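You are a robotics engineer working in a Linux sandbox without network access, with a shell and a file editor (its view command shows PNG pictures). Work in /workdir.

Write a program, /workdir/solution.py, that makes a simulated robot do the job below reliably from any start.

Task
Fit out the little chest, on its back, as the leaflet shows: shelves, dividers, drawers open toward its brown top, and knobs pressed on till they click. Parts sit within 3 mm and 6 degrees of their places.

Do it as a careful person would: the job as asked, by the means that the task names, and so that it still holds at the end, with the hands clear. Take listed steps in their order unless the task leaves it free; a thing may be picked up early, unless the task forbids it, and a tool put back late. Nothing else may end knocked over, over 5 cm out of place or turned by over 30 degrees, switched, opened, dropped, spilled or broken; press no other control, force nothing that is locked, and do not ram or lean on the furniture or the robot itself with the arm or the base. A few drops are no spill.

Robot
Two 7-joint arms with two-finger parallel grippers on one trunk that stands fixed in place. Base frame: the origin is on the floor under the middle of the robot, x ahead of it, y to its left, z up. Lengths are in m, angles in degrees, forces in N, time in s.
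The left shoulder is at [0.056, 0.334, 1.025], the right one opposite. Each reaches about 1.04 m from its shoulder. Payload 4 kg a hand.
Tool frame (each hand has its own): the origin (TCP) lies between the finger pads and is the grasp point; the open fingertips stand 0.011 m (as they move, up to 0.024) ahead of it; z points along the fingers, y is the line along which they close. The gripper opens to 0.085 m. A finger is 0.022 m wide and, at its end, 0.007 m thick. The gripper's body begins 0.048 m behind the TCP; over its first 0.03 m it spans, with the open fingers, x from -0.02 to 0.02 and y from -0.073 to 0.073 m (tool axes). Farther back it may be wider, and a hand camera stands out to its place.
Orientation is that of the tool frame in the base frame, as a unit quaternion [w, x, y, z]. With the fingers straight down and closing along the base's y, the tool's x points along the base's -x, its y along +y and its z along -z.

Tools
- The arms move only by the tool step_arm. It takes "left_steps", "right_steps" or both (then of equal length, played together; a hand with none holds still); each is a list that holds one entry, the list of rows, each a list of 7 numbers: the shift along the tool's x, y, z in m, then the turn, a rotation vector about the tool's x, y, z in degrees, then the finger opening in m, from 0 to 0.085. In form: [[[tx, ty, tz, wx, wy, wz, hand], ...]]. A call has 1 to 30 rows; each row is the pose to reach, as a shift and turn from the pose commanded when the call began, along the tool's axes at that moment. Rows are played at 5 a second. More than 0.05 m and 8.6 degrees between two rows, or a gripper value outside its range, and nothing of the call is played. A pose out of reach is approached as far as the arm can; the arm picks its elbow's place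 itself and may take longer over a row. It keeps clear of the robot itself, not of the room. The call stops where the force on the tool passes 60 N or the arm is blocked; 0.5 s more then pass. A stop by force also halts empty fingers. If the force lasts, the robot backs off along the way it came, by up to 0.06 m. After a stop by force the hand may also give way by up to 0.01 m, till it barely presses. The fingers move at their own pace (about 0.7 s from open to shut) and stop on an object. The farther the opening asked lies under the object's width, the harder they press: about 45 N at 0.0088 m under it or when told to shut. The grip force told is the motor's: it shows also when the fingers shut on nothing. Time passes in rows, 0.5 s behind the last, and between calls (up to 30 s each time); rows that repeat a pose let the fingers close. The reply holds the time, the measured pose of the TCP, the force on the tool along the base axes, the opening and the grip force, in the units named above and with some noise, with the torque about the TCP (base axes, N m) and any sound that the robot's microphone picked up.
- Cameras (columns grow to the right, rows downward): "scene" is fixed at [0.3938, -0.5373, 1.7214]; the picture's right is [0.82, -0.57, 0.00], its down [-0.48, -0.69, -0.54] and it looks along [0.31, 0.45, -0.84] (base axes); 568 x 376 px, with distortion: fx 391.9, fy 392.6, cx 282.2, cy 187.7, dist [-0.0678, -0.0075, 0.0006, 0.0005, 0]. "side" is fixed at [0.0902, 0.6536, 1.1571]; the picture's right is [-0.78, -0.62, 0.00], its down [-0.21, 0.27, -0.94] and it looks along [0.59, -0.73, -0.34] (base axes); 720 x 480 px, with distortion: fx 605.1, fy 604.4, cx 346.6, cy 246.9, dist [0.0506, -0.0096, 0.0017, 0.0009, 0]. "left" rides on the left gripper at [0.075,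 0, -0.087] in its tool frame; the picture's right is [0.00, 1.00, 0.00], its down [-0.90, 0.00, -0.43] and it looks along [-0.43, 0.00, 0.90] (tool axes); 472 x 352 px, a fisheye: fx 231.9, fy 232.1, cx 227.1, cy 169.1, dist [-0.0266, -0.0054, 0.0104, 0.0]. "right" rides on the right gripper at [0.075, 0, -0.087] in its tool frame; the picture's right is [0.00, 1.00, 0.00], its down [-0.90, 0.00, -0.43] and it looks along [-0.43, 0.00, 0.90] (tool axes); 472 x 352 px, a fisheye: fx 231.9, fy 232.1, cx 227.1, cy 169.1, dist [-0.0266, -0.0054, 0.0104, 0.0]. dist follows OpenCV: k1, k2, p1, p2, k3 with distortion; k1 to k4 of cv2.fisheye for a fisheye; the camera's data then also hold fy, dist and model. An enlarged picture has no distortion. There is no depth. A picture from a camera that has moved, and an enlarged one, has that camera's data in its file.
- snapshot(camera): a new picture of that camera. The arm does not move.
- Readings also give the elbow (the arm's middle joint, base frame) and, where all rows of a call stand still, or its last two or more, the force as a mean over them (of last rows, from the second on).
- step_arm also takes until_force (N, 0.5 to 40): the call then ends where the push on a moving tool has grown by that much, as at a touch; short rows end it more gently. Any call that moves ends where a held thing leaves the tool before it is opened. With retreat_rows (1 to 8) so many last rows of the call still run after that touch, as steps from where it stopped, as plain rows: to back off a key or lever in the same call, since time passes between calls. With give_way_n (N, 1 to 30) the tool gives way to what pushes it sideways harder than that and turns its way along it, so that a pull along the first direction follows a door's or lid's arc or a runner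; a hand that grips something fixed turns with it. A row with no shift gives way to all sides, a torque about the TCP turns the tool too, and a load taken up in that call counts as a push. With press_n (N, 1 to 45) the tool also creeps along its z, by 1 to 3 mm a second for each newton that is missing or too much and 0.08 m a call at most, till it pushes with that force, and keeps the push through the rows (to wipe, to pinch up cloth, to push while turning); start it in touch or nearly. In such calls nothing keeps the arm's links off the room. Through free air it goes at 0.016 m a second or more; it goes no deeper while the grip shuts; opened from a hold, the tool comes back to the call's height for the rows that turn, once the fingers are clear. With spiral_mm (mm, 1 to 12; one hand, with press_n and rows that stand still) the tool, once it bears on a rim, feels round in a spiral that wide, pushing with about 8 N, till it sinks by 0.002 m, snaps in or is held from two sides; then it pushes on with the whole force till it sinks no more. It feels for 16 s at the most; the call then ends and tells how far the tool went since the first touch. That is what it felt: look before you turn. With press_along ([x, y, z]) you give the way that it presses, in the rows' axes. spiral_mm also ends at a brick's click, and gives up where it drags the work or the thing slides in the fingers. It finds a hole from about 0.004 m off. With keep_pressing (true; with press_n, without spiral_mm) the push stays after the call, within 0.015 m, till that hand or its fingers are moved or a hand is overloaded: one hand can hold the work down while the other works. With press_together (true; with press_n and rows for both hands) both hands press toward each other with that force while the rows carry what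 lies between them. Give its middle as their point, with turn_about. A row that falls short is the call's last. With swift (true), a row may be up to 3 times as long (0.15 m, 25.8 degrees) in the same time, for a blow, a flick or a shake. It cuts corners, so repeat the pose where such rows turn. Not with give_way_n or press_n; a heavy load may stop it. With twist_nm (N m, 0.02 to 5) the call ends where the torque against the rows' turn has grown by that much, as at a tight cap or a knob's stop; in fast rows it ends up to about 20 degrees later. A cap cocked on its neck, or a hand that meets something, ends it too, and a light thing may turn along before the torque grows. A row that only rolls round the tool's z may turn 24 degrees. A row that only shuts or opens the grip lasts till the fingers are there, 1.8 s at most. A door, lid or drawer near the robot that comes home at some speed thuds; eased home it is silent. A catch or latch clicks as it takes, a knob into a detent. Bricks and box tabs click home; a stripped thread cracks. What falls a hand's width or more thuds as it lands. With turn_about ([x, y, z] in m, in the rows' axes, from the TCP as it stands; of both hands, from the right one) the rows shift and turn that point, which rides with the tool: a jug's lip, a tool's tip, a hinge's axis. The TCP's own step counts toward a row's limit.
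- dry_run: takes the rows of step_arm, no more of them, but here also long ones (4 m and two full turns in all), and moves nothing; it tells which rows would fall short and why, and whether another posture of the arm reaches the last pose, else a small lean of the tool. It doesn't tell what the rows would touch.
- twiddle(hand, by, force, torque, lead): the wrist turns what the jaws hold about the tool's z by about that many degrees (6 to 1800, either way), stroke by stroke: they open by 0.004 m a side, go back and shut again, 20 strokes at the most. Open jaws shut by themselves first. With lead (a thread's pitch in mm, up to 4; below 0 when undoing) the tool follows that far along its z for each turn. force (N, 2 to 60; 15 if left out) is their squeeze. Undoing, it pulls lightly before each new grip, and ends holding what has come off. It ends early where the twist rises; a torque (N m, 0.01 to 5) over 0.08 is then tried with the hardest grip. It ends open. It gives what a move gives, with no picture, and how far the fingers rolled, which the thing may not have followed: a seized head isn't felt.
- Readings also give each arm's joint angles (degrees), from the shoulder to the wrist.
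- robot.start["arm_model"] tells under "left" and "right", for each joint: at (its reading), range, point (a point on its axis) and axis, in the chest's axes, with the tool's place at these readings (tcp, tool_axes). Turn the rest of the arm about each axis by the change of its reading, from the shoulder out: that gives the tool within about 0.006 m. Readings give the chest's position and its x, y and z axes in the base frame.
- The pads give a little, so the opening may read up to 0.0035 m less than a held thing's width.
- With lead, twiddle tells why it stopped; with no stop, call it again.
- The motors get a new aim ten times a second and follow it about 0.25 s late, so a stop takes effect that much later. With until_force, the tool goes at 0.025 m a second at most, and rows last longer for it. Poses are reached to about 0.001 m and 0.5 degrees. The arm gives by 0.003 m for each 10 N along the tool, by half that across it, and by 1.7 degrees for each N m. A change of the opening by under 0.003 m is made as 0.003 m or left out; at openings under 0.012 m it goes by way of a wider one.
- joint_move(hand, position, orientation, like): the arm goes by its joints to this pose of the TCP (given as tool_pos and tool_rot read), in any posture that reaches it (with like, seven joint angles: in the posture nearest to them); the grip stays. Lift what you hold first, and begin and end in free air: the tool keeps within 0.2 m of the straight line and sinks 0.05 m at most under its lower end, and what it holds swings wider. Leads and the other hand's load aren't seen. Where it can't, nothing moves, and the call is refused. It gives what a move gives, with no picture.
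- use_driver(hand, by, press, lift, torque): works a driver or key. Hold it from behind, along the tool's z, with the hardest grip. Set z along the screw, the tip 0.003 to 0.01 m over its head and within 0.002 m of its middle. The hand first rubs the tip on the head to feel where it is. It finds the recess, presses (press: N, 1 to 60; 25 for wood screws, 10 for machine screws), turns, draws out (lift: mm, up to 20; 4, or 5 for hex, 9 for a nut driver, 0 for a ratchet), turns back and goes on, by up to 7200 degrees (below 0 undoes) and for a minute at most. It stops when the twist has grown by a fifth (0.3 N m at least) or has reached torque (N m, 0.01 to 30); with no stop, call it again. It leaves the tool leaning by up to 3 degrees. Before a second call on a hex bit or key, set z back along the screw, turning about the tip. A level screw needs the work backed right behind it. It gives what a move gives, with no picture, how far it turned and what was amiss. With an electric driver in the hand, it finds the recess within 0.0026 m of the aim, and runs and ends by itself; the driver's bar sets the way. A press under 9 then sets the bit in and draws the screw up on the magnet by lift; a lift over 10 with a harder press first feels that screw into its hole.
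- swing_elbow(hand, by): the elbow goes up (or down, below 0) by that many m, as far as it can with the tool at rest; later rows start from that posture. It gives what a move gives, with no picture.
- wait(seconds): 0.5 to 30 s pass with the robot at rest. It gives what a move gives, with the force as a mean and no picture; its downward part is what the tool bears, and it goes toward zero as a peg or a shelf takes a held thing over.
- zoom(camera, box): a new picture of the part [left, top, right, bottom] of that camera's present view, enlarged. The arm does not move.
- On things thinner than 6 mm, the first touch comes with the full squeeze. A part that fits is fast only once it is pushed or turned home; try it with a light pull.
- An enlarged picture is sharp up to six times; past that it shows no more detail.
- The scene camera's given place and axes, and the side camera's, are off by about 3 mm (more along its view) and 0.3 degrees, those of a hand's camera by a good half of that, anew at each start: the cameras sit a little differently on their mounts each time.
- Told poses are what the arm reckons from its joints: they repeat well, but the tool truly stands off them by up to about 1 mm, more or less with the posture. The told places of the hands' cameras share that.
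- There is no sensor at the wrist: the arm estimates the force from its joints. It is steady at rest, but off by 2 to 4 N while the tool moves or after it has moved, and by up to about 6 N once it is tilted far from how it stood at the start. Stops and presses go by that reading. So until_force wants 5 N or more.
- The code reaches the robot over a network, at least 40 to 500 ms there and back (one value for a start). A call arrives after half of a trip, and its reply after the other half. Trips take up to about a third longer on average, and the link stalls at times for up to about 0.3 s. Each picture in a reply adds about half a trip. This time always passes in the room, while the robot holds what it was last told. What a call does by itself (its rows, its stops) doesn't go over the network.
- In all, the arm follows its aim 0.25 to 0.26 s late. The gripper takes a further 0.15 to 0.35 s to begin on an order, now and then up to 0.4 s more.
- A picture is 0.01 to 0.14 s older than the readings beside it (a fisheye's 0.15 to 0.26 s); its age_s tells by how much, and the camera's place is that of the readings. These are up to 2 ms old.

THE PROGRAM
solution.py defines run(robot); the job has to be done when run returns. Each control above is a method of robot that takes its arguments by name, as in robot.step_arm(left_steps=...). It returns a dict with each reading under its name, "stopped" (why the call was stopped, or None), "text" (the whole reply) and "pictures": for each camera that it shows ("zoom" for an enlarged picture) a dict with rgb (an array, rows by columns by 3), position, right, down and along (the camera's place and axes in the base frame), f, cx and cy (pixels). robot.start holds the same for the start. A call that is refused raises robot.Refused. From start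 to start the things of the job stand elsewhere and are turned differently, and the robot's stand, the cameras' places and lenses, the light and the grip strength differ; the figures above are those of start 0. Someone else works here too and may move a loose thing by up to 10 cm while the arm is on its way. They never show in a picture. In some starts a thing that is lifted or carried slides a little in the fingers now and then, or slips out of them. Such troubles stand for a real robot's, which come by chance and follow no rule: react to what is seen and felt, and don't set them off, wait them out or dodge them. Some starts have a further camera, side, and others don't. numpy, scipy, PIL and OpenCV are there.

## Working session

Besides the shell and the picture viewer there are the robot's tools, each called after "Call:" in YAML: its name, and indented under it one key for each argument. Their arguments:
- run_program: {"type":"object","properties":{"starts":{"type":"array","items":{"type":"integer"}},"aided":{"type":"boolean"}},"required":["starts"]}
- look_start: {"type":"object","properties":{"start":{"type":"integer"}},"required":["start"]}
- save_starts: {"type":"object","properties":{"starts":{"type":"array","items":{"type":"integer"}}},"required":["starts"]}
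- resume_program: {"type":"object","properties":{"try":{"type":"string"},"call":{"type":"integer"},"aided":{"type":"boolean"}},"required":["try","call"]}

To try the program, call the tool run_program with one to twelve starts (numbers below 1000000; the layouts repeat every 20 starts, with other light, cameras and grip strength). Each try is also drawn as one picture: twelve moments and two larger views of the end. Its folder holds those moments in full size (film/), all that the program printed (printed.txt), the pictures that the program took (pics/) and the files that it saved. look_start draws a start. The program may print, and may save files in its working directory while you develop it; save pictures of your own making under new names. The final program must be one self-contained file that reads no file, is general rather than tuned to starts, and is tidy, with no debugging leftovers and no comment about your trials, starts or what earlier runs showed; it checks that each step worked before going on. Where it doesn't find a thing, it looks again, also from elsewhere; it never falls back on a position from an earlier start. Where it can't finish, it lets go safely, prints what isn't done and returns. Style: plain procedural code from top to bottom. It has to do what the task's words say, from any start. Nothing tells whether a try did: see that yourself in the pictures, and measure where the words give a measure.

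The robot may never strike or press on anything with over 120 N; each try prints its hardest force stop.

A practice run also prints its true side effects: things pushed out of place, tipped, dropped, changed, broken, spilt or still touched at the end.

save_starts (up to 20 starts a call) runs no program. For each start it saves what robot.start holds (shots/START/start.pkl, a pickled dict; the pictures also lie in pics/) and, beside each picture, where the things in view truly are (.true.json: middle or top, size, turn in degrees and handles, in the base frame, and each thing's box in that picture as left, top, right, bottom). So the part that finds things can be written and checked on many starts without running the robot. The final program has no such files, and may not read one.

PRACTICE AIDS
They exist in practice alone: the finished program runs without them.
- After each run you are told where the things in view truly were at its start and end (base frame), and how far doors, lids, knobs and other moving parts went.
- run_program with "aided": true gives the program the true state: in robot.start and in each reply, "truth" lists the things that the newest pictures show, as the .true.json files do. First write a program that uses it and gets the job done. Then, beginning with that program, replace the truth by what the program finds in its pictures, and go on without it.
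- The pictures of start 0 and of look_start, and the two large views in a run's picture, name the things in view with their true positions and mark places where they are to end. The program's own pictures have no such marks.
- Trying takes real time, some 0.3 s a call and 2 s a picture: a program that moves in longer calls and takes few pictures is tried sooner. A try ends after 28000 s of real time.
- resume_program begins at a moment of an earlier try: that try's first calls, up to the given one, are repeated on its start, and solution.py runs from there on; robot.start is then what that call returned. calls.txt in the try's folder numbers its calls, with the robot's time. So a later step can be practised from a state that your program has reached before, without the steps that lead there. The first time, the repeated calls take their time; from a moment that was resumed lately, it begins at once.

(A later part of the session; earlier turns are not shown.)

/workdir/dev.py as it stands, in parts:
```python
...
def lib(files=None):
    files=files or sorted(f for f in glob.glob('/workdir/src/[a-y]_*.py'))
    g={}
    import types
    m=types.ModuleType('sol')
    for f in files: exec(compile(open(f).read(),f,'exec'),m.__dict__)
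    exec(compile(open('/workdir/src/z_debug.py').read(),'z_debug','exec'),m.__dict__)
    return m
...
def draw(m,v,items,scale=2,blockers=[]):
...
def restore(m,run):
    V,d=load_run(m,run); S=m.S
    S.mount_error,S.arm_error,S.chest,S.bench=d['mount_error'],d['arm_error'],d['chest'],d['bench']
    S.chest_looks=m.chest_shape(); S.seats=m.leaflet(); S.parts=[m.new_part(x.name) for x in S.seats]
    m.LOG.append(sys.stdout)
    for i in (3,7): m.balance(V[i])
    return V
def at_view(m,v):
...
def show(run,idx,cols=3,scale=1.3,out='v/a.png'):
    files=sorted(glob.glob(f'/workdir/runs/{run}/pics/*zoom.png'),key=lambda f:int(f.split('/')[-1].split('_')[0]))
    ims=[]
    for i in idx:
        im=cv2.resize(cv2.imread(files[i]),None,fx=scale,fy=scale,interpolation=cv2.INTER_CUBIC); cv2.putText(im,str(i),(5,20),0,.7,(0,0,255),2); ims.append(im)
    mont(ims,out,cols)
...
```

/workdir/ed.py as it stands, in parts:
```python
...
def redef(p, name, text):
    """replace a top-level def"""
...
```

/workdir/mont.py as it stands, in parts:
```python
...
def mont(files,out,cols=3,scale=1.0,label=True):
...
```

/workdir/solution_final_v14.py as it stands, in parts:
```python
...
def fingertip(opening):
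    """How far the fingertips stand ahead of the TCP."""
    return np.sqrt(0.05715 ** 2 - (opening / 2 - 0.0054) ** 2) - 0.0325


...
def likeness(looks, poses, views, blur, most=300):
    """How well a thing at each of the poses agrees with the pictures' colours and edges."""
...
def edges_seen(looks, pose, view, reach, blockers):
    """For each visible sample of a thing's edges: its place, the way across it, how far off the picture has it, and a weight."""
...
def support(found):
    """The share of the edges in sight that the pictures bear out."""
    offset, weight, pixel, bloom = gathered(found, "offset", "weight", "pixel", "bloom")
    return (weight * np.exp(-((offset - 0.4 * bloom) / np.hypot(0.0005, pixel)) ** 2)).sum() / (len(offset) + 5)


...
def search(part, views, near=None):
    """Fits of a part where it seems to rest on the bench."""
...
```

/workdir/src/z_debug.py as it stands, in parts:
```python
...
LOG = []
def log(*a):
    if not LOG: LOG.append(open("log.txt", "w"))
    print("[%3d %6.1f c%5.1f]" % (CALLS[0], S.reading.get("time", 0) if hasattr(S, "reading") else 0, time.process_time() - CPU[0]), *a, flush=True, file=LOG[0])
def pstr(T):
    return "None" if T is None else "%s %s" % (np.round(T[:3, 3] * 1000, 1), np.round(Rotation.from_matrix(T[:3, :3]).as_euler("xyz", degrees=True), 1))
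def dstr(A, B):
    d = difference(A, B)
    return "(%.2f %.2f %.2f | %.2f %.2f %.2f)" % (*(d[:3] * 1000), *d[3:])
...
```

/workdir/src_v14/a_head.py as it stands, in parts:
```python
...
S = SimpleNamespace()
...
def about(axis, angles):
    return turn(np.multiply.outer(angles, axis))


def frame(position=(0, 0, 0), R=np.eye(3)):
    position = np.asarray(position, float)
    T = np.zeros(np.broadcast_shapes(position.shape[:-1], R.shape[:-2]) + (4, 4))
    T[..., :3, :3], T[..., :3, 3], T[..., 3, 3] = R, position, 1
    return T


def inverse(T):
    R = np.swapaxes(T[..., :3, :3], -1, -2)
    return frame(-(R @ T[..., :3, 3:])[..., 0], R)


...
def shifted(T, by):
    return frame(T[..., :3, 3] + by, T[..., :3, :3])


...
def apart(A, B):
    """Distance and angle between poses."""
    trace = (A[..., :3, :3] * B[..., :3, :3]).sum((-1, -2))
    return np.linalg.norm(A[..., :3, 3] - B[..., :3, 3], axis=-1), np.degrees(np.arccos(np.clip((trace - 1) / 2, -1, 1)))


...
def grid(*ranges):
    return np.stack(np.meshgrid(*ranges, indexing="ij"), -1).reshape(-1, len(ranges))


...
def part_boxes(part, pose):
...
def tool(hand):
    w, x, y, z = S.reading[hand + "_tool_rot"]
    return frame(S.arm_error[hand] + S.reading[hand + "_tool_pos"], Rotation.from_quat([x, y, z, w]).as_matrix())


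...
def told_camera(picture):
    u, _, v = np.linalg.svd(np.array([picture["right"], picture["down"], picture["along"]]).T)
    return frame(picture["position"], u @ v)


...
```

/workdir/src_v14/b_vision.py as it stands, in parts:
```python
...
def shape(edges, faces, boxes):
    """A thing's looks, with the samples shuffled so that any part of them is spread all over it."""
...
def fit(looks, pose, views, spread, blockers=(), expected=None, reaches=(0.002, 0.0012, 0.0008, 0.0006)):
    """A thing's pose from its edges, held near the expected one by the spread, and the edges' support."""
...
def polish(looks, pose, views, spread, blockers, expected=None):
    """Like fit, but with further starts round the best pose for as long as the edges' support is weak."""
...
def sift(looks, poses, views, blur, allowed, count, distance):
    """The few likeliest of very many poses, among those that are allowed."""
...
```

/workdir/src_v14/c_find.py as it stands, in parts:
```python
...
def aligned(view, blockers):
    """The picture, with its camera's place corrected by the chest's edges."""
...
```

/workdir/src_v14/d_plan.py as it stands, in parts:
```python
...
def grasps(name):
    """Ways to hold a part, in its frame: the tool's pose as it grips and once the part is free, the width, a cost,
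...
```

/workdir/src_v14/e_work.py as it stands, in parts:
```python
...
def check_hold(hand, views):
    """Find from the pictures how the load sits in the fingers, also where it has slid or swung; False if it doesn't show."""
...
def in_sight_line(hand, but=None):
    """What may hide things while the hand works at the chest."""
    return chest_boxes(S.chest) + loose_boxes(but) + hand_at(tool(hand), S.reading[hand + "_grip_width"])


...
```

```bash
cd /workdir && grep -E "hold knob|take knob|JOB knob|LOST|seated\? knob" runs/021_start4208/log.txt | cut -c1-160; sed -n 660,680p solution_final_v14.py; sed -n 808,935p solution_final_v14.py; sed -n 1,40p regress.py
```

```text
[363  764.0 c128.7] JOB knob right cost 0 w18 tilt 0,0 seat [580.8 100.  850.5] [ -0.   0. -75.]
[367  774.4 c128.7] take knob backing 0.70 moved (0.12 0.09 -0.63 | 0.01 -0.04 -2.36) flat True
[376  788.5 c131.6]    hold knob backing 0.67 (-1.52 -0.79 -0.49 | 0.02 0.68 0.00)
[382  802.6 c131.9]    seated? knob (0.10 -0.57 -0.25 | 0.32 0.04 -0.01)
[386  810.1 c135.6] JOB knob right cost 0 w18 tilt 8,8 seat [629.8  58.  850.5] [ -0.   0. -75.]
[390  821.1 c135.7] take knob backing 0.68 moved (0.56 0.37 -0.65 | 0.01 -0.04 0.63) flat True
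[399  835.0 c138.7]    hold knob backing 0.64 (-1.28 -0.97 -1.15 | 0.00 1.27 0.00)
[405  848.8 c139.0]    seated? knob (0.31 -0.05 0.36 | 0.30 0.10 -0.00)
[408  854.5 c142.8] JOB knob left cost 0 w18 tilt 0,0 seat [678.9 156.  850.5] [  -0.    0. -120.]
[412  865.2 c143.3] take knob backing 0.07 moved (1.01 9.45 -0.92 | 0.02 -0.02 1.55) flat True
[419  886.6 c147.1] JOB knob left cost 0 w18 tilt 0,0 seat [678.9 156.  850.5] [  -0.    0. -120.]
[423  897.2 c147.2] take knob backing 0.68 moved (0.07 -0.17 -0.51 | 0.01 -0.05 1.76) flat True
[432  912.0 c147.5]    hold knob backing 0.74 (0.26 0.32 -0.20 | 0.01 0.73 0.00)
[438  923.2 c147.8]    seated? knob (0.63 -0.67 -0.07 | 0.11 -0.11 -0.00)
[442  931.0 c151.6] JOB knob left cost 0 w18 tilt 0,0 seat [678.8 100.  850.5] [  -0.    0. -135.]
[446  942.0 c151.7] take knob backing 0.66 moved (0.37 0.32 -0.74 | 0.06 -0.03 2.38) flat True
[456  958.4 c152.0]    hold knob backing 0.72 (0.09 0.24 -0.65 | -0.01 0.72 -0.00)
[462  969.6 c152.3]    seated? knob (0.01 -0.69 0.13 | 0.05 -0.04 -0.01)
[466  977.7 c156.0] JOB knob left cost 0 w18 tilt 0,0 seat [629.9 142.  850.5] [  -0.    0. -120.]
[470  989.2 c156.1] take knob backing 0.62 moved (0.45 0.37 -0.68 | 0.05 -0.03 -2.55) flat True
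[479 1006.4 c156.4]    hold knob backing 0.74 (0.18 0.33 -0.03 | 0.00 0.98 -0.00)
[485 1017.4 c156.7]    seated? knob (0.67 -0.11 0.48 | 0.28 -0.20 -0.01)
[505 1075.3 c178.6] JOB knob left cost 0 w18 tilt 0,0 seat [678.8  44.  850.5] [  -0.    0. -135.]
[509 1085.4 c178.7] take knob backing 0.72 moved (0.47 0.72 -0.41 | 0.04 -0.00 -2.36) flat True
[518 1099.9 c179.0]    hold knob backing 0.73 (0.07 0.38 -1.28 | -0.02 1.21 -0.00)
[524 1111.0 c179.4]    seated? knob (0.29 -0.37 0.07 | 0.11 -0.05 -0.01)
def knob_shape():
    top = KNOB[2] / 2
    neck = top - HEAD_HEIGHT
    edges = drum_edges(HEAD_RADIUS, neck, top - DOME, (-1, 1)) + drum_edges(STEM_RADIUS, -top, neck, (-1,))
    edges += [np.r_[R @ X * PEG_RADIUS - top * Z, R @ Y, -Z, -Z, 0, True] for R in about(Z, np.arange(0, 360, 24))]
    outline = np.array([(0.0045, -top), (0.0067, -top), (0.0067, neck), (0.0084, neck),
                        (0.0084, top - DOME), (0.0055, top - 0.001), (0, top)])
    faces = []
    for R, (start, end) in product(about(Z, np.arange(0, 360, 30)), zip(outline, outline[1:])):
        for radius, height in start + np.outer((0.2, 0.8), end - start):
            out, up = unit(end - start)[::-1] * (1, -1)
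            faces.append((np.r_[R @ (radius, 0, height), R @ (out, 0, up), radius * np.linalg.norm(end - start)], "white"))
    boxes = [box((-0.96 * radius, -0.26 * radius, low), (0.96 * radius, 0.26 * radius, high), frame(R=R))
             for radius, low, high in ((HEAD_RADIUS, neck, top - DOME), (STEM_RADIUS, -top, neck), (0.006, 0, top - 0.001))
             for R in about(Z, np.arange(0, 180, 30))]
    return shape(edges, faces, boxes)


# ---------------------------------------------------------------- reading pictures

def camera(view):
def edges_seen(looks, pose, view, reach, blockers):
    """For each visible sample of a thing's edges: its place, the way across it, how far off the picture has it, and a weight."""
    T = camera(view)
    eye = carry(inverse(pose), T[None, :3, 3])[0]
    sight = unit(eye - looks.edge + looks.radius * (looks.first + looks.second))
    a, b = dot(sight, looks.first)[:, None], dot(sight, looks.second)[:, None]
    bulge = np.where(a * b < 0, unit(np.abs(b) * looks.first + np.abs(a) * looks.second), unit(looks.first + looks.second))
    own = looks.edge + looks.radius * (bulge - looks.first - looks.second)
    seen = (np.maximum(a, b)[:, 0] > 0.04) & (looks.crease | (a * b < 0)[:, 0])
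    seen &= ~hidden(eye, own + 0.0006 * bulge + 0.001 * sight, looks.boxes)
    points, along = carry(pose, own[seen]), looks.along[seen] @ pose[:3, :3].T
    local = carry(inverse(T), points)
    pixels = local[:, :2] / np.maximum(local[:, 2:], 0.01) * view.f + view.centre
    across = np.cross(along, unit(points - T[:3, 3]))
    seen = ((pixels > 3) & (pixels < np.array(view.rgb.shape[1::-1]) - 4)).all(1) & (np.linalg.norm(across, axis=1) > 0.25)
    seen &= ~hidden(T[:3, 3], points, hand_boxes(view) + blockers, 0.0005) & (view.known_edges[pixel_index(view, local)[:2]] == 0)
    points, pixels, depth, across = points[seen], pixels[seen], local[seen, 2], unit(across[seen])
    if not len(points):
        return SimpleNamespace(points=points, across=across, offset=depth, weight=depth, pixel=depth, bloom=depth)
    slope = (across @ T[:3, :3])[:, :2]
    pixel = depth / view.f * np.linalg.norm(slope, axis=1)
    normal = unit(slope)
    span = max(reach / np.median(pixel), 1.5)
    steps = np.arange(-np.ceil(span) - 1, np.ceil(span) + 1.1, 0.5)
    profile = 0
    for aside in (-2, -1, 0, 1, 2):
        probe = np.float32((pixels + aside * normal[:, ::-1] * (1, -1))[:, None] + steps[:, None] * normal[:, None])
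        profile += cv2.remap(shades(view), probe[..., 0], probe[..., 1], cv2.INTER_CUBIC, borderMode=cv2.BORDER_REPLICATE) / 5
    rise = np.sqrt(((profile[:, 2:] - profile[:, :-2]) ** 2).mean(2))
    before, here, after = rise[:, :-2], rise[:, 1:-1], rise[:, 2:]
    offsets = steps[2:-2] + 0.25 * np.clip((before - after) / np.minimum(before - 2 * here + after, -1e-9), -1, 1)
    contrast = here / (profile[:, 2:-2].mean(2) + 40)
    contrast *= (here >= before) & (here > after) & (contrast > 0.009)
    rows, best = np.arange(len(points)), (contrast / (contrast + 0.05) * np.exp(-0.7 * (offsets / span) ** 2)).argmax(1)
    burnt = np.clip((profile - 235) / 18, 0, 1).mean(2)
    bloom = burnt[rows, np.maximum(best - 3, 0)] - burnt[rows, np.minimum(best + 7, len(steps) - 1)]
    contrast = contrast[rows, best]
    return SimpleNamespace(points=points, across=across, offset=offsets[rows, best] * pixel, pixel=pixel, bloom=bloom * pixel,
                           weight=contrast ** 2 / (contrast ** 2 + 0.018 ** 2))


def levers(found, T):
    """How a small shift and turn along the axes of the frame T move the edges across themselves."""
    across = found.across @ T[:3, :3]
    return np.c_[across, np.radians(np.cross(carry(inverse(T), found.points), across))]


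def nudge(step):
    return frame(step[..., :3], turn(step[..., 3:]))


def difference(A, B):
    """The shift and turn from A to B along the axes of A."""
    T = inverse(A) @ B
    return np.concatenate([T[..., :3, 3], turn_of(T[..., :3, :3])], -1)


def gathered(found, *names):
    return [np.concatenate([getattr(f, name) for f in found]) for name in names]


def solve(lever, found, prior, spread, reach):
    """The step that puts the edges where the pictures have them; stray edges count little."""
    offset, weight, pixel, bloom = gathered(found, "offset", "weight", "pixel", "bloom")
    lever, prior, spread = np.c_[lever, bloom], np.r_[prior, 0.3], np.r_[spread, 0.3]
    noise = np.hypot(0.0003, 0.8 * pixel)
    step = np.zeros(len(spread))
    for width in reach * np.array([2, 1, 0.7, 0.5, 0.4]):
        trust = weight / noise ** 2 / (1 + ((offset - lever @ step) / np.maximum(width, 0.5 * noise)) ** 2)
        weighed = lever.T * trust
        step = np.linalg.solve(weighed @ lever + np.diag(spread ** -2.0), weighed @ offset + prior / spread ** 2)
    return step[:-1]


def support(found):
    """The share of the edges in sight that the pictures bear out."""
    offset, weight, pixel, bloom = gathered(found, "offset", "weight", "pixel", "bloom")
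    return (weight * np.exp(-((offset - 0.4 * bloom) / np.hypot(0.0005, pixel)) ** 2)).sum() / (len(offset) + 5)


def fit(looks, pose, views, spread, blockers=(), expected=None, reaches=(0.002, 0.0012, 0.0008, 0.0006)):
    """A thing's pose from its edges, held near the expected one by the spread, and the edges' support."""
    expected = pose if expected is None else expected
    for reach in reaches:
        found = [edges_seen(looks, pose, view, reach, list(blockers)) for view in views]
        lever = np.concatenate([levers(f, pose) for f in found])
        pose = pose @ nudge(solve(lever, found, difference(pose, expected), np.array(spread), reach))
    return pose, support([edges_seen(looks, pose, view, reaches[-1], list(blockers)) for view in views])


def polish(looks, pose, views, spread, blockers, expected=None):
    """Like fit, but with further starts round the best pose for as long as the edges' support is weak."""
    expected = pose if expected is None else expected
    random = np.random.default_rng(3)
    best = fit(looks, pose, views, spread, blockers, expected)
    for _ in range(16):
        if best[1] > 0.8:
            break
        start = best[0] @ nudge(0.5 * random.normal(size=6) * spread)
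        found = fit(looks, start, views, spread, blockers, expected, (0.005, 0.003, 0.002, 0.001, 0.0006))
        best = found if found[1] > best[1] else best
    return best


def home_in(looks, pose, views, spread, rounds=(0.003, 0.002, 0.0013, 0.001)):
    """The likeliest pose near a given one, by ever closer samples."""
    random = np.random.default_rng(1)
    middle, width = np.zeros(6), np.array(spread, float)
    for blur in rounds:
        steps = np.r_[[middle], middle + random.normal(size=(160, 6)) * width]
        merit = likeness(looks, pose @ nudge(steps), views, blur, 160) - 0.004 * ((steps / spread) ** 2).sum(1)
        best = steps[np.argsort(-merit)[:10]]
        middle, width = best[:5].mean(0), 0.6 * best.std(0) + 0.25 * width
    return pose @ nudge(middle)


def distinct(poses, merit, count, distance=0.008, angle=25):
    """The best few of the poses that differ from each other."""
    kept = []
    poses = poses[np.argsort(-merit)]
    while len(poses) and len(kept) < count:
        kept.append(poses[0])
        far, turned_by = apart(poses, poses[0])
        poses = poses[(far > distance) | (turned_by > angle)]
    return kept


def sift(looks, poses, views, blur, allowed, count, distance):
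from dev import *
import os,re
m=lib(); S=m.S
def hunts(run):
    last=None
    for l in open(f'runs/{run}/log.txt').read().split('\n'):
        x=re.search(r'\. view (\d+)',l)
        if x: last=int(x.group(1))
        x=re.search(r'\] hunt ([\d.]+) (\[.*?\]) \w+ (?:v\d+ )?(\w+) (None|\[.*?\])',l)
        if x: yield last-2,float(x.group(1)),np.array(eval(x.group(2))),x.group(3),None if x.group(4)=='None' else np.array(x.group(4)[1:-1].split(),float)
for run in sys.argv[1:]:
  V=restore(m,run); m.LOG[:]=[open(os.devnull,'w')]; out=[]
  for first,reach,spot,name,was in hunts(run):
    if reach==.13 and was is None: continue
    at_view(m,V[first]); C=[p for p in S.parts if p.name==name and not p.placed]
    part=min(C,key=lambda p: 0 if p.pose is None else np.linalg.norm(p.pose[:3,3]-spot)); m.set_racked(part,False); part.pose=None
    views=[m.aligned(v,m.loose_boxes()) for v in V[first:first+3]]
    m.CAND.clear(); pose=m.pick_out(part,views,spot,reach+np.linalg.norm(part.half))
    now=None if pose is None else pose[:3,3]*1000
    same=(was is None and now is None) or (was is not None and now is not None and np.linalg.norm(was-now)<2.5)
    out.append('=' if same else f'\n   {first} {name} {reach} was {was} now {None if now is None else np.round(now,1)} ')
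    for v in views: v.maps={}; v.known_edges*=0; v.known_faces=v.known_faces*0
  print(run,''.join(out),flush=True)
```

```bash
cd /workdir && ls runs/021_start4208/pics | grep png | awk -F_ '$1>395 && $1<450' | tr '\n' ' '; cat runs/019_start4208/pics/427_zoom.json; echo; cat dev.py | head -50
```

```text
396_zoom.png 400_zoom.png 401_zoom.png 406_zoom.png 410_zoom.png 418_zoom.png 419_zoom.png 425_zoom.png 426_zoom.png 430_zoom.png 434_zoom.png 442_zoom.png 443_zoom.png 449_zoom.png {"position": [0.5642, 0.1568, 0.9963], "right": [0.9663, 0.2577, -0.0016], "down": [0.2466, -0.9227, 0.2963], "along": [0.075, -0.2868, -0.955], "f": 559.6, "cx": 245.4, "cy": 172.8, "age_s": 0.19}
import sys, glob, pickle, json, time
import numpy as np, cv2
from types import SimpleNamespace
from truth import truth
from room import cen
from mont import mont
def lib(files=None):
    files=files or sorted(f for f in glob.glob('/workdir/src/[a-y]_*.py'))
    g={}
    import types
    m=types.ModuleType('sol')
    for f in files: exec(compile(open(f).read(),f,'exec'),m.__dict__)
    exec(compile(open('/workdir/src/z_debug.py').read(),'z_debug','exec'),m.__dict__)
    return m
def load_run(m,run):
    d=pickle.load(open(f'/workdir/runs/{run}/views.pkl','rb'))
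    files=sorted(glob.glob(f'/workdir/runs/{run}/pics/*zoom.png'),key=lambda f:int(f.split('/')[-1].split('_')[0]))
    V=[]
    for v,f in zip(d['views'],files):
        v=SimpleNamespace(**v); v.rgb=cv2.imread(f)[:,:,::-1].copy(); v.maps={}; v.fix=np.eye(4); v.file=f; v.known_edges,v.known_faces=np.zeros((2,*v.rgb.shape[:2]),np.float32); V.append(v)
    S=m.S; S.mount=d['mount']; S.shoulder=d['shoulder']
    S.mount_error={h:np.eye(4) for h in m.HANDS}; S.arm_error={h:np.zeros(3) for h in m.HANDS}
    S.gain={h:np.ones(3) for h in m.HANDS}
    S.load={h:None for h in m.HANDS}; S.parts=[]; S.racks={}; S.rounds=0; S.clicked=False; S.chest=S.bench=None
    return V,d
def draw(m,v,items,scale=2,blockers=[]):
    im=cv2.resize(v.rgb[:,:,::-1],None,fx=scale,fy=scale,interpolation=cv2.INTER_CUBIC)
    for looks,pose in items:
        f=m.edges_seen(looks,pose,v,0.0006,blockers)
        L=m.carry(m.inverse(m.camera(v)),f.points); pixels=L[:,:2]/L[:,2:]*v.f+v.centre
        for p,o,w,px in zip(pixels,f.offset,f.weight,f.pixel):
            good=w*np.exp(-(o/np.hypot(.0005,px))**2)>0.4
            c=((p+.5)*scale-.5)*16
            cv2.circle(im,(int(c[0]),int(c[1])),14,(255,255,0) if good else (0,0,255),-1,cv2.LINE_AA,4)
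    return im
def calib(m,V,s,idx=(2,4,6,8)):
    S=m.S; S.chest_looks=m.chest_shape(); S.chest=m.frame(cen(s)+[0,0,.8305])
    sup=m.calibrate([V[i] for i in idx]); S.bench=m.level(S.chest); return sup
def restore(m,run):
    V,d=load_run(m,run); S=m.S
    S.mount_error,S.arm_error,S.chest,S.bench=d['mount_error'],d['arm_error'],d['chest'],d['bench']
    S.chest_looks=m.chest_shape(); S.seats=m.leaflet(); S.parts=[m.new_part(x.name) for x in S.seats]
    m.LOG.append(sys.stdout)
    for i in (3,7): m.balance(V[i])
    return V
def at_view(m,v):
    S=m.S; S.racks={}
    for name,c,yaw in (('shelf',(.110,.245,0),90),('divider',(.010,.19,0),0)):
        B=[p for p in S.parts if p.name==name]
        for b in B: b.slot=v.racks[name] if isinstance(v.racks,dict) and name in v.racks else m.frame(S.chest[:3,3]+c,m.about(m.Z,yaw))
```

```bash
cd /workdir && cat runs/021_start4208/pics/418_zoom.json; echo; cat runs/019_start4208/pics/428_zoom.json; echo; cat runs/021_start4208/pics/419_zoom.json; echo; sed -n 50,80p dev.py; sed -n 476,508p solution_final_v14.py; python3 - <<'EOF'
from PIL import Image, ImageDraw
fs=['019_start4208/pics/427','019_start4208/pics/428','021_start4208/pics/418','021_start4208/pics/419']
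im=Image.new('RGB',(1600,500))
for i,n in enumerate(fs):
    p=Image.open(f'runs/{n}_zoom.png').convert('RGB'); print(p.size); p.thumbnail((400,500)); im.paste(p,(i*400,0))
im.save('cmp.png')
EOF
```

```text
{"position": [0.5593, 0.1725, 0.9861], "right": [0.967, 0.2551, -0.0011], "down": [0.2306, -0.8724, 0.431], "along": [0.109, -0.417, -0.9023], "f": 558.1, "cx": 240.8, "cy": 186.3, "age_s": 0.191}
{"position": [0.4092, 0.504, 1.0543], "right": [0.8751, 0.4839, 0.0026], "down": [0.2932, -0.5346, 0.7926], "along": [0.3849, -0.6929, -0.6096], "f": 991.1, "cx": 227.0, "cy": 25.0, "age_s": 0.24}
{"position": [0.4095, 0.5042, 1.0545], "right": [0.877, 0.4804, 0.0025], "down": [0.2919, -0.537, 0.7914], "along": [0.3815, -0.6934, -0.6112], "f": 980.5, "cx": 224.6, "cy": 24.7, "age_s": 0.228}
        for b in B: b.slot=v.racks[name] if isinstance(v.racks,dict) and name in v.racks else m.frame(S.chest[:3,3]+c,m.about(m.Z,yaw))
        S.racks[name]=m.new_rack(B)
    for p,(n,pose,placed,handled) in zip(S.parts,v.parts):
        p.pose,p.placed=pose,placed
        if p.kind=='board': p.racked=not handled; p.looks=m.board_shape(p.half,not handled)
    for s in S.seats:
        s.part=next((p for p in S.parts if p.placed and p.name==s.name and m.apart(p.pose,s.pose)[0]<.01),None)
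    S.load={h:l and SimpleNamespace(part=S.parts[l[0]],hold=l[1],width=l[2]) for h,l in v.load.items()}
    S.reading={'time':0}
    for h in m.HANDS:
        q=m.Rotation.from_matrix(v.tools[h][:3,:3]).as_quat()
        S.reading.update({h+'_tool_pos':v.tools[h][:3,3]-S.arm_error[h],h+'_tool_rot':[q[3],*q[:3]],h+'_grip_width':v.widths[h]})
    S.aim={h:v.tools[h] for h in m.HANDS}
def show(run,idx,cols=3,scale=1.3,out='v/a.png'):
    files=sorted(glob.glob(f'/workdir/runs/{run}/pics/*zoom.png'),key=lambda f:int(f.split('/')[-1].split('_')[0]))
    ims=[]
    for i in idx:
        im=cv2.resize(cv2.imread(files[i]),None,fx=scale,fy=scale,interpolation=cv2.INTER_CUBIC); cv2.putText(im,str(i),(5,20),0,.7,(0,0,255),2); ims.append(im)
    mont(ims,out,cols)
if __name__=='__main__':
    show(sys.argv[1],list(map(int,sys.argv[2:])))
    S.chest, S.bench, S.parts, S.racks, S.clicked, S.rounds = None, None, [], {}, False, 0


# ---------------------------------------------------------------- taking pictures

def told_camera(picture):
    u, _, v = np.linalg.svd(np.array([picture["right"], picture["down"], picture["along"]]).T)
    return frame(picture["position"], u @ v)


def picture(hand, points):
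    """An enlarged picture from a hand's camera that takes in the points."""
    lens = S.lens[hand]
    local = carry(inverse(tool(hand) @ S.mount[hand]), np.asarray(points))
    radius = np.maximum(np.hypot(local[:, 0], local[:, 1]), 1e-9)
    pixels = local[:, :2] * (lens["f"] * np.arctan2(radius, local[:, 2]) / radius)[:, None] + (lens["cx"], lens["cy"])
    rows, columns = lens["rgb"].shape[:2]
    limit = 0.72 * lens["f"]
    least = max(lens["cx"] - limit, 0), 0
    most = min(lens["cx"] + limit, columns - 1), min(lens["cy"] + 0.62 * lens["f"], rows - 1)
    low = np.clip(pixels.min(0), least, np.subtract(most, 60))
    high = np.clip(pixels.max(0), low + 60, most)
    shot = S.robot.zoom(camera=hand, box=[int(v) for v in (*low, *high)])["pictures"]["zoom"]
    view = SimpleNamespace(hand=hand, rgb=np.asarray(shot["rgb"]), told=told_camera(shot), f=shot["f"],
                           centre=np.array([shot["cx"], shot["cy"]]), opening=S.reading[hand + "_grip_width"],
                           fix=np.eye(4), maps={})
    view.known_edges, view.known_faces = np.zeros((2, *view.rgb.shape[:2]), np.float32)
    return view


def ball(centre, radius):
    return np.asarray(centre) + radius * unit(grid(*[(-1.0, 0.0, 1.0)] * 3))

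(472, 472)
(472, 472)
(472, 472)
(472, 472)
```

View /workdir/cmp.png

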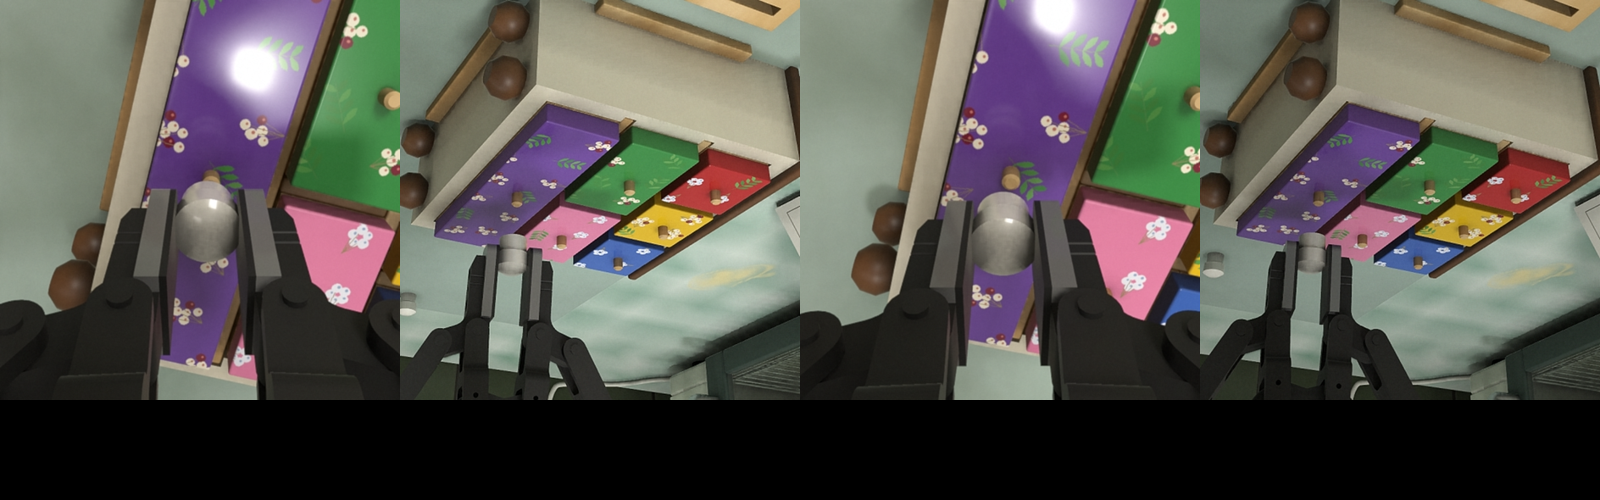

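```bash
cd /workdir && cat > holdtest.py <<'EOF'
from dev import *
import os, copy
m=lib(); S=m.S
V=restore(m,'021_start4208')
byn={int(os.path.basename(v.file)[:3]):v for v in V}
def other_view(v,run,n):
    w=copy.copy(v); j=json.load(open(f'runs/{run}/pics/{n}_zoom.json'))
    w.rgb=cv2.imread(f'runs/{run}/pics/{n}_zoom.png')[:,:,::-1].copy(); w.told=m.told_camera(j); w.f=j['f']; w.centre=np.array([j['cx'],j['cy']]); w.maps={}; w.fix=np.eye(4)
    w.known_edges,w.known_faces=np.zeros((2,*w.rgb.shape[:2]),np.float32)
    return w
def case(a,b,n1,n2,tilt,run='019_start4208'):
    a,b=byn[a],byn[b]; hand=a.hand
    A,B=other_view(a,run,n1),other_view(b,run,n2)
    T=a.tools[hand]@m.frame(R=m.about(m.Y,tilt))
    told_cam=(T@S.mount[hand])[:3,3]-S.arm_error[hand]
    T=m.shifted(T,A.told[:3,3]-told_cam)
    A.tools=dict(a.tools); A.tools[hand]=T
    i,hold,width=a.load[hand]
    ways=m.grasps('knob')
    knob=a.tools[hand]@hold
    c=[m.apart(T@m.inverse(g),knob)[1]+cst*.01 for g,cst in zip(ways.carrying,ways.cost)]
    g=ways.carrying[int(np.argmin(c))]
    A.load=dict(a.load); A.load[hand]=(i,m.inverse(g),width)
    at_view(m,A)
    print('expected',m.pstr(T@m.inverse(g)),'dev',m.pstr(knob))
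    load=S.load[hand]
    blockers=m.in_sight_line(hand)+m.part_boxes(load.part,m.tool(hand)@load.hold)
    views=[m.aligned(A,blockers),m.aligned(B,blockers)]
    return hand,views
if __name__=='__main__':
  for tilt in (8,-8):
    hand,views=case(418,419,427,428,tilt)
    load=S.load[hand]; exp=views[0].fix@m.tool(hand)@load.hold
    closing=np.abs(load.hold[1,:3])
    print('first',m.fit(load.part.looks,exp,views,np.r_[0.0015-0.0012*closing,0.15+closing],m.in_sight_line(hand))[1])
    print(m.check_hold(hand,views))
    got=views[0].fix@m.tool(hand)@load.hold
    mont([draw(m,v,[(load.part.looks,p)],2,m.in_sight_line(hand))[300:750,100:650] for p in (exp,got) for v in views],f'v/h{tilt}.png',4)
EOF
python3 holdtest.py
```

```text
expected [580.6  98.3 879.6] [  0.1  -0.1 -75.3] dev [580.2 100.1 878.9] [  0.1  -0.1 -75.3]
[  0    0.0 c  1.4]    chest right backing 0.93 (0.16 -0.05 0.09 | 0.00 0.00 -0.04)
[  0    0.0 c  1.4]    chest left backing 0.93 (0.45 0.16 0.10 | -0.00 -0.01 0.00)
first 0.5264864167787712
[  0    0.0 c  4.3]    hold knob backing 0.69 (-3.84 -0.12 -0.77 | -0.10 1.66 -0.01)
True
expected [588.1  69.5 900.9] [  0.1  -0.1 -75.3] dev [580.2 100.1 878.9] [  0.1  -0.1 -75.3]
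[  0    0.0 c  4.5]    chest right backing 0.93 (0.17 -0.00 0.17 | 0.00 0.00 -0.03)
[  0    0.0 c  4.6]    chest left backing 0.92 (0.46 0.16 0.09 | -0.00 -0.01 0.00)
first 0.24359947189476913
[  0    0.0 c  7.4]    hold knob backing 0.40 (0.10 1.33 6.97 | 0.31 50.97 -0.15)
False
```

```bash
cd /workdir && sed -n 935,945p solution_final_v14.py && nproc && cat > holdtest2.py <<'EOF'
from dev import *
import os, re, copy
from multiprocessing import Pool
def work(run):
    m=lib(); S=m.S
    V=restore(m,run); m.LOG[:]=[open(os.devnull,'w')]
    last=None; out=[]
    rnd=np.random.default_rng(0)
    for l in open(f'runs/{run}/log.txt').read().split('\n'):
        x=re.search(r'\. view (\d+)',l)
        if x: last=int(x.group(1))
        x=re.search(r'hold knob backing ([\d.]+)',l)
        if not x or V[last].hand==V[last-1].hand or float(x.group(1))<.55: continue
        A,B=V[last-1],V[last]; hand=A.hand
        if not A.load[hand]: continue
        at_view(m,B); load=S.load[hand]
        blockers=m.in_sight_line(hand)+m.part_boxes(load.part,m.tool(hand)@load.hold)
        views=[m.aligned(A,blockers),m.aligned(B,blockers)]
        m.check_hold(hand,views); true=load.hold.copy()
        for kind in ('slide','turn'):
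            d=np.array([rnd.uniform(-.005,.005),0,rnd.uniform(-.004,.003)]); ang=0 if kind=='slide' else rnd.uniform(-30,30)
            pinch=m.frame((m.fingertip(load.width)-.007)*m.Z)
            load.hold=pinch@m.frame(d,m.about(m.Y,ang))@m.inverse(pinch)@true
            t=time.process_time(); ok=m.check_hold(hand,views); t=time.process_time()-t
            dist=np.linalg.norm(load.hold[:3,3]-true[:3,3])*1000; a=np.degrees(np.arccos(min(1,load.hold[:3,2]@true[:3,2])))
            out.append((run,last,kind,ok,dist,a,t,np.round(d*1000,1),round(ang)))
        for v in views: v.maps={}
    return out
if __name__=='__main__':
    runs=[os.path.basename(d) for d in sorted(glob.glob('runs/015_*')+glob.glob('runs/021_*'))]
    with Pool(int(sys.argv[1])) as p: R=sum(p.map(work,runs,1),[])
    for kind in ('slide','turn'):
        r=[x for x in R if x[2]==kind]
        print(kind,len(r),'good',sum(x[3] and x[4]<1.2 and x[5]<4 for x in r),'near',sum(x[3] and x[4]<2.2 and x[5]<8 for x in r),'refused',sum(not x[3] for x in r),'cpu %.1f'%np.mean([x[6] for x in r]))
        print('  ',' '.join('%s/%d:%d,%.1f,%.0f'%(x[0][-3:],x[1],x[3],x[4],x[5]) for x in r if not(x[3] and x[4]<2.2 and x[5]<8)))
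EOF
OMP_NUM_THREADS=1 timeout 570 python3 holdtest2.py 4
```

```text
def sift(looks, poses, views, blur, allowed, count, distance):
    """The few likeliest of very many poses, among those that are allowed."""
    for most, kept in ((25, 3000), (80, 400)):
        if len(poses) > kept:
            poses = poses[np.argsort(-likeness(looks, poses, views, blur, most))[:kept]]
        if allowed:
            poses = poses[allowed(poses)]
    return distinct(poses, likeness(looks, poses, views, blur), count, distance) if len(poses) else []


def triangulate(points, views):
2
slide 72 good 62 near 63 refused 1 cpu 2.9
   102/126:1,5.9,0 103/120:1,3.9,0 103/132:1,3.8,30 105/150:1,2.5,1 108/139:1,6.7,1 119/122:1,6.3,0 119/134:0,5.7,0 119/140:1,2.7,0 208/122:1,5.4,0
turn 72 good 58 near 59 refused 0 cpu 2.7
   100/122:1,2.3,72 100/152:1,6.9,26 102/120:1,5.1,38 102/126:1,3.0,51 102/144:1,5.1,64 103/108:1,2.9,36 105/150:1,5.6,32 113/108:1,1.0,100 114/124:1,0.7,105 118/116:1,2.9,32 119/122:1,6.7,1 119/140:1,9.2,35 208/144:1,0.8,103
```

```bash
cd /workdir && sed -n 771,808p solution_final_v14.py && cat > holdcases.py <<'EOF'
from dev import *
import os, re, copy
def cases(m,run,name='knob'):
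    S=m.S
    V=restore(m,run); m.LOG[:]=[open(os.devnull,'w')]
    last=None
    for l in open(f'runs/{run}/log.txt').read().split('\n'):
        x=re.search(r'\. view (\d+)',l)
        if x: last=int(x.group(1))
        x=re.search(r'hold (\w+) backing ([\d.]+)',l)
        if not x or not re.fullmatch(name,x.group(1)) or V[last].hand==V[last-1].hand or float(x.group(2))<.55: continue
        A,B=V[last-1],V[last]; hand=A.hand
        if not A.load[hand]: continue
        at_view(m,B); load=S.load[hand]
        blockers=m.in_sight_line(hand)+m.part_boxes(load.part,m.tool(hand)@load.hold)
        views=[m.aligned(A,blockers),m.aligned(B,blockers)]
        yield last,hand,load,views
        for v in views: v.maps={}
if __name__=='__main__':
  m=lib(); S=m.S
  for run,want in (('015_start102',(120,126,144)),('015_start119',(122,134,140)),('021_start4208',(122,144)),('015_start113',(108,))):
    rnd=np.random.default_rng(0)
    for last,hand,load,views in cases(m,run):
        draws=[(np.array([rnd.uniform(-.005,.005),0,rnd.uniform(-.004,.003)]),0 if kind=='slide' else rnd.uniform(-30,30)) for kind in ('slide','turn')]
        if last not in want: continue
        m.check_hold(hand,views); true=load.hold.copy(); T=views[0].fix@m.tool(hand); looks=load.part.looks; bl=m.in_sight_line(hand)
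        def score(h): return 'sup %.2f like %.2f/%.2f'%(m.support([m.edges_seen(looks,T@h,v,.0006,bl) for v in views]),m.likeness(looks,(T@h)[None],views,.001)[0],m.likeness(looks,(T@h)[None],views,.002)[0])
        for d,ang in draws:
            pinch=m.frame((m.fingertip(load.width)-.007)*m.Z)
            load.hold=start=pinch@m.frame(d,m.about(m.Y,ang))@m.inverse(pinch)@true
            closing=np.abs(load.hold[1,:3]); first=m.fit(looks,T@start,views,np.r_[0.0015-0.0012*closing,0.15+closing],bl)[1]
            m.check_hold(hand,views)
            print(run,last,'start',m.dstr(true,start),'first %.2f'%first,'got',m.dstr(true,load.hold),score(load.hold),'| true',score(true))
        load.hold=true
EOF
OMP_NUM_THREADS=1 python3 holdcases.py
```

```text
def pixel_index(view, local):
    """Rows and columns of points given in the camera's frame, and whether they lie in the picture."""
    pixels = np.rint(local[..., :2] / np.maximum(local[..., 2:], 0.01) * view.f + view.centre).astype(int)
    inside = np.clip(pixels, 0, np.array(view.rgb.shape[1::-1]) - 1)
    return inside[..., 1], inside[..., 0], (inside == pixels).all(-1)


def likeness(looks, poses, views, blur, most=300):
    """How well a thing at each of the poses agrees with the pictures' colours and edges."""
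    total, count = np.zeros((2, len(poses)))
    creases = np.flatnonzero(looks.crease)[:most]
    edge, along, first, second = (a[creases] for a in (looks.edge, looks.along, looks.first, looks.second))
    face, normal, area, colour = (a[:most] for a in (looks.face, looks.normal, looks.area, looks.colour))
    for view in views:
        row, column, inside = pixel_index(view, carry(inverse(camera(view)), poses[:, :3, 3]))
        if len(views) > 1 and not inside.any():
            continue
        count += inside * unhidden(view)[row, column]
        paints = np.array([paint(view, name) for name in looks.names])
        distance = np.linalg.norm(poses[:, :3, 3].mean(0) - camera(view)[:3, 3])
        directions = ridges(view, blur * view.f / distance)
        for start in range(0, len(poses), 500):
            T = inverse(camera(view)) @ poses[start:start + 500]
            eye = inverse(T)[:, :3, 3]
            local, way = carry(T, edge), along @ np.swapaxes(T[:, :3, :3], 1, 2)
            du, dv = (way[..., k] - local[..., k] / np.maximum(local[..., 2], 0.01) * way[..., 2] for k in (0, 1))
            row, column, inside = pixel_index(view, local)
            seen = inside & ((eye @ first.T > dot(edge, first)) | (eye @ second.T > dot(edge, second)))
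            found, length = directions[row, column], np.hypot(du, dv) + 1e-6
            sharp = (found[..., 0] * (dv * dv - du * du) - found[..., 1] * 2 * du * dv) / length ** 2
            row, column, inside = pixel_index(view, carry(T, face))
            facing = np.maximum(eye @ normal.T - dot(face, normal), 0) / np.linalg.norm(eye, axis=1)[:, None]
            total[start:start + 500] += (2 * (seen * np.minimum(length, 1) * (sharp - 0.1)).mean(1)
                                         + 2 * (inside * facing * paints[colour, row, column]) @ area / area.sum())
    return total / np.maximum(count, min(len(views), 2))


def edges_seen(looks, pose, view, reach, blockers):
015_start102 120 start (-4.12 0.00 -0.30 | 0.00 0.00 0.00) first 0.47 got (-0.08 0.02 -0.00 | -0.05 0.47 -0.02) sup 0.61 like 0.37/0.25 | true sup 0.60 like 0.37/0.25
015_start102 120 start (-3.53 -0.00 1.14 | 0.00 26.10 0.00) first 0.37 got (4.70 -0.27 -1.95 | 0.09 -38.38 0.04) sup 0.51 like 0.36/0.36 | true sup 0.60 like 0.37/0.25
015_start102 126 start (-3.23 0.00 3.92 | 0.00 0.00 0.00) first 0.59 got (-3.14 -0.03 4.95 | 0.01 -0.13 0.00) sup 0.59 like 0.16/0.08 | true sup 0.75 like 0.21/0.08
015_start102 126 start (-4.35 0.00 3.73 | 0.00 13.78 -0.00) first 0.37 got (2.85 -0.11 1.03 | -0.08 -50.71 -0.05) sup 0.61 like 0.25/0.22 | true sup 0.75 like 0.21/0.08
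015_start102 144 start (1.64 -0.00 -2.75 | 0.00 0.00 0.00) first 0.71 got (0.11 -0.02 -0.15 | 0.01 0.44 0.00) sup 0.71 like 0.02/-0.12 | true sup 0.71 like 0.01/-0.14
015_start102 144 start (-5.07 -0.00 -1.55 | 0.00 9.03 -0.00) first 0.40 got (3.08 0.39 -4.04 | 0.14 -64.30 0.10) sup 0.54 like 0.08/0.17 | true sup 0.71 like 0.01/-0.14
015_start119 122 start (-2.63 0.00 4.35 | 0.00 0.00 0.00) first 0.60 got (-2.83 0.02 5.66 | 0.01 0.38 0.00) sup 0.60 like -0.11/-0.17 | true sup 0.66 like 0.08/-0.00
015_start119 122 start (-3.80 0.00 4.68 | 0.00 13.78 -0.00) first 0.45 got (-2.97 0.06 6.00 | 0.05 0.88 -0.00) sup 0.62 like -0.07/-0.14 | true sup 0.66 like 0.08/-0.00
015_start119 134 start (5.06 0.00 2.55 | 0.00 0.00 0.00) first 0.45 got (5.06 0.00 2.55 | 0.00 0.00 0.00) sup 0.42 like -0.19/-0.27 | true sup 0.66 like 0.20/0.11
015_start119 134 start (-2.14 -0.00 -0.10 | 0.00 6.92 -0.00) first 0.61 got (-0.61 -0.15 -0.05 | 0.01 4.54 -0.01) sup 0.61 like 0.18/0.12 | true sup 0.66 like 0.20/0.11
015_start119 140 start (0.36 0.00 -3.18 | 0.00 0.00 0.00) first 0.59 got (-0.79 0.01 2.58 | -0.01 0.15 -0.00) sup 0.75 like -0.23/-0.27 | true sup 0.73 like -0.19/-0.25
015_start119 140 start (-5.37 -0.00 0.51 | 0.00 9.03 0.00) first 0.36 got (6.03 -0.32 -6.91 | 0.00 -34.67 -0.00) sup 0.53 like -0.11/-0.12 | true sup 0.73 like -0.19/-0.25
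021_start4208 122 start (-3.21 0.00 3.94 | 0.00 0.00 0.00) first 0.58 got (-2.97 0.03 4.54 | 0.01 0.06 0.00) sup 0.58 like 0.13/0.04 | true sup 0.74 like 0.10/-0.04
021_start4208 122 start (-4.43 0.00 3.75 | 0.00 13.78 -0.00) first 0.38 got (-0.03 0.07 -0.02 | 0.11 0.39 -0.00) sup 0.74 like 0.10/-0.04 | true sup 0.74 like 0.10/-0.04
021_start4208 144 start (1.23 0.00 -2.96 | 0.00 0.00 0.00) first 0.54 got (-0.04 0.09 -0.03 | -0.05 0.45 0.00) sup 0.73 like 0.25/0.14 | true sup 0.73 like 0.27/0.15
021_start4208 144 start (-5.48 0.00 -0.89 | -0.00 9.03 0.00) first 0.46 got (0.73 0.22 -0.07 | 0.07 102.88 -0.06) sup 0.57 like 0.29/0.33 | true sup 0.73 like 0.27/0.15
015_start113 108 start (-1.42 0.00 2.08 | 0.00 0.00 0.00) first 0.69 got (-0.10 0.20 0.06 | 0.02 0.61 -0.00) sup 0.69 like 0.18/0.06 | true sup 0.68 like 0.16/0.05
015_start113 108 start (3.32 0.00 4.19 | 0.00 18.80 -0.01) first 0.37 got (0.92 -0.25 -0.19 | -0.03 100.09 -0.01) sup 0.57 like 0.19/0.20 | true sup 0.68 like 0.16/0.05
```

```bash
cd /workdir && cat ed.py | head -30; grep -n "def check_hold" -A 24 src/e_work.py | tail -8; cat > holdtest3.py <<'EOF'
from holdcases import *
from multiprocessing import Pool
NAME=sys.argv[1]; STEP=int(sys.argv[2]); 
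def work(run):
    m=lib(); S=m.S; out=[]
    rnd=np.random.default_rng(0)
    for k,(last,hand,load,views) in enumerate(cases(m,run,NAME)):
        draws=[(kind,np.array([rnd.uniform(-.005,.005),0,rnd.uniform(-.004,.003)]),0 if kind=='slide' else rnd.uniform(-30,30)) for kind in ('slide','turn')]
        if (k+int(run[-1]))%STEP: continue
        before=load.hold.copy(); t=time.process_time()
        m.check_hold(hand,views); true=load.hold.copy()
        ang=lambda A,B: m.apart(A,B)[1] if load.part.kind!='knob' else np.degrees(np.arccos(min(1,A[:3,2]@B[:3,2])))
        out.append((run,last,'none',True,np.linalg.norm(before[:3,3]-true[:3,3])*1000,ang(before,true),time.process_time()-t,load.part.name))
        for kind,d,a in draws:
            pinch=m.frame((m.fingertip(load.width)-.007)*m.Z)
            load.hold=pinch@m.frame(d,m.about(m.Y,a))@m.inverse(pinch)@true
            t=time.process_time(); ok=m.check_hold(hand,views); t=time.process_time()-t
            out.append((run,last,kind,ok,np.linalg.norm(load.hold[:3,3]-true[:3,3])*1000,ang(load.hold,true),t,load.part.name))
    return out
if __name__=='__main__':
    runs=[os.path.basename(d) for d in sorted(glob.glob('runs/015_*')+glob.glob('runs/021_*'))]
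    with Pool(2) as p: R=sum(p.map(work,runs,1),[])
    for kind in ('none','slide','turn'):
        r=[x for x in R if x[2]==kind]
        print(kind,len(r),'good',sum(x[3] and x[4]<1.2 and x[5]<4 for x in r),'near',sum(x[3] and x[4]<2.2 and x[5]<8 for x in r),'refused',sum(not x[3] for x in r),'cpu %.1f'%np.mean([x[6] for x in r]))
        print('  ',' '.join('%s/%d:%s,%d,%.1f,%.0f'%(x[0][-3:],x[1],x[7][:3],x[3],x[4],x[5]) for x in r if not(x[3] and x[4]<2.2 and x[5]<8)))
EOF
OMP_NUM_THREADS=1 timeout 575 python3 holdtest3.py 'shelf|divider|red|yellow|blue|green|pink|purple' 3
```

```text
def sub(p, *pairs):
    p='/workdir/src/'+p if '/' not in p else p
    s=open(p).read()
    for a,b in pairs:
        assert s.count(a)==1,(p,a,s.count(a))
        s=s.replace(a,b)
    open(p,'w').write(s)
def redef(p, name, text):
    """replace a top-level def"""
    import re
    p='/workdir/src/'+p; s=open(p).read()
    i=s.index('\ndef %s('%name)+1
    m=re.search(r'\n\n\n(?=\S)',s[i:]); j=i+m.start()+1 if m else len(s)
    text=text.strip('\n')
    s=s[:i]+(text+'\n'+s[j:] if text else s[j+2:])
    open(p,'w').write(s)
89-        if slid[1] > backing + 0.07:
90-            pose, backing = slid
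91-    log("   hold", load.part.name, "backing %.2f" % backing, dstr(expected, pose))  #DBG
92-    if backing > 0.5:
93-        load.hold = inverse(T) @ pose
94-    return backing > 0.5
95-
96-
none 95 good 72 near 90 refused 0 cpu 0.1
   102/55:red,1,14.9,3 102/86:gre,1,7.4,0 108/83:gre,1,2.3,0 118/55:red,1,2.9,0 119/24:she,1,2.2,0
slide 95 good 91 near 93 refused 1 cpu 0.6
   103/48:div,0,4.6,0 108/16:she,1,2.6,0
turn 95 good 89 near 89 refused 0 cpu 1.1
   102/40:div,1,15.8,1 108/40:div,1,15.0,0 109/48:div,1,16.8,1 111/32:div,1,15.3,1 114/32:div,1,17.0,1 118/40:div,1,16.5,1
```

```bash
cd /workdir && python3 - <<'EOF'
from ed import *
redef('e_work.py','check_hold','''
def slipped(hand, expected, slides, angles):
    """The poses that the load would have if it had slid along the pads and swung between them."""
    load = S.load[hand]
    pinch = inverse(load.hold) @ frame((fingertip(load.width) - 0.007) * Z)
    return expected @ pinch @ frame(slides[:, None], about(Y, angles)).reshape(-1, 4, 4) @ inverse(pinch)


def check_hold(hand, views):
    """Find from the pictures how the load sits in the fingers, also where it has slid or swung; False if it doesn't show."""
    load, T = S.load[hand], views[0].fix @ tool(hand)
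    looks, expected, blockers = load.part.looks, T @ load.hold, in_sight_line(hand)
    closing = np.abs(load.hold[1, :3])
    spread = np.r_[0.0015 - 0.0012 * closing, 0.15 + closing]
    pose, backing = fit(looks, expected, views, spread, blockers)
    if backing < 0.68:
        step = min(np.degrees(0.004 / np.linalg.norm(load.part.half)), 10)
        slides = grid(np.arange(-0.009, 0.0091, 0.0015), [0], np.arange(-0.006, 0.0151, 0.0015))
        poses = slipped(hand, expected, slides, np.arange(-90, 90.1, step))
        spread = np.r_[0.002 - 0.0016 * closing, 0.5 + step * closing]
        starts = [expected] + sift(looks, poses, views, 0.002, None, 20 if load.part.kind == "knob" else 10, 0.002)
        if load.part.kind == "knob":
            offsets = np.arange(-0.006, 0.0061, 0.003)
            starts += list(slipped(hand, expected, grid(offsets, [0], offsets), np.array([0, -20, 20])))
        slid = max((fit(looks, start, views, spread, blockers) for start in starts), key=lambda found: found[1])
        slid = polish(looks, slid[0], views, spread, blockers)
        if slid[1] > backing + 0.07:
            pose, backing = slid
    log("   hold", load.part.name, "backing %.2f" % backing, dstr(expected, pose))  #DBG
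    if backing > 0.5:
        load.hold = inverse(T) @ pose
    return backing > 0.5
''')
EOF
OMP_NUM_THREADS=1 timeout 575 python3 holdtest3.py knob 1
```

```text
none 72 good 46 near 64 refused 0 cpu 1.1
   100/122:kno,1,2.2,1 100/128:kno,1,2.2,1 103/108:kno,1,3.4,1 103/120:kno,1,10.0,14 108/115:kno,1,2.4,1 108/121:kno,1,2.6,1 114/118:kno,1,2.2,1 118/116:kno,1,2.6,1
slide 72 good 70 near 70 refused 0 cpu 3.1
   119/122:kno,1,6.3,0 119/140:kno,1,3.2,0
turn 72 good 69 near 70 refused 0 cpu 3.0
   103/120:kno,1,14.3,15 119/140:kno,1,3.1,0
```

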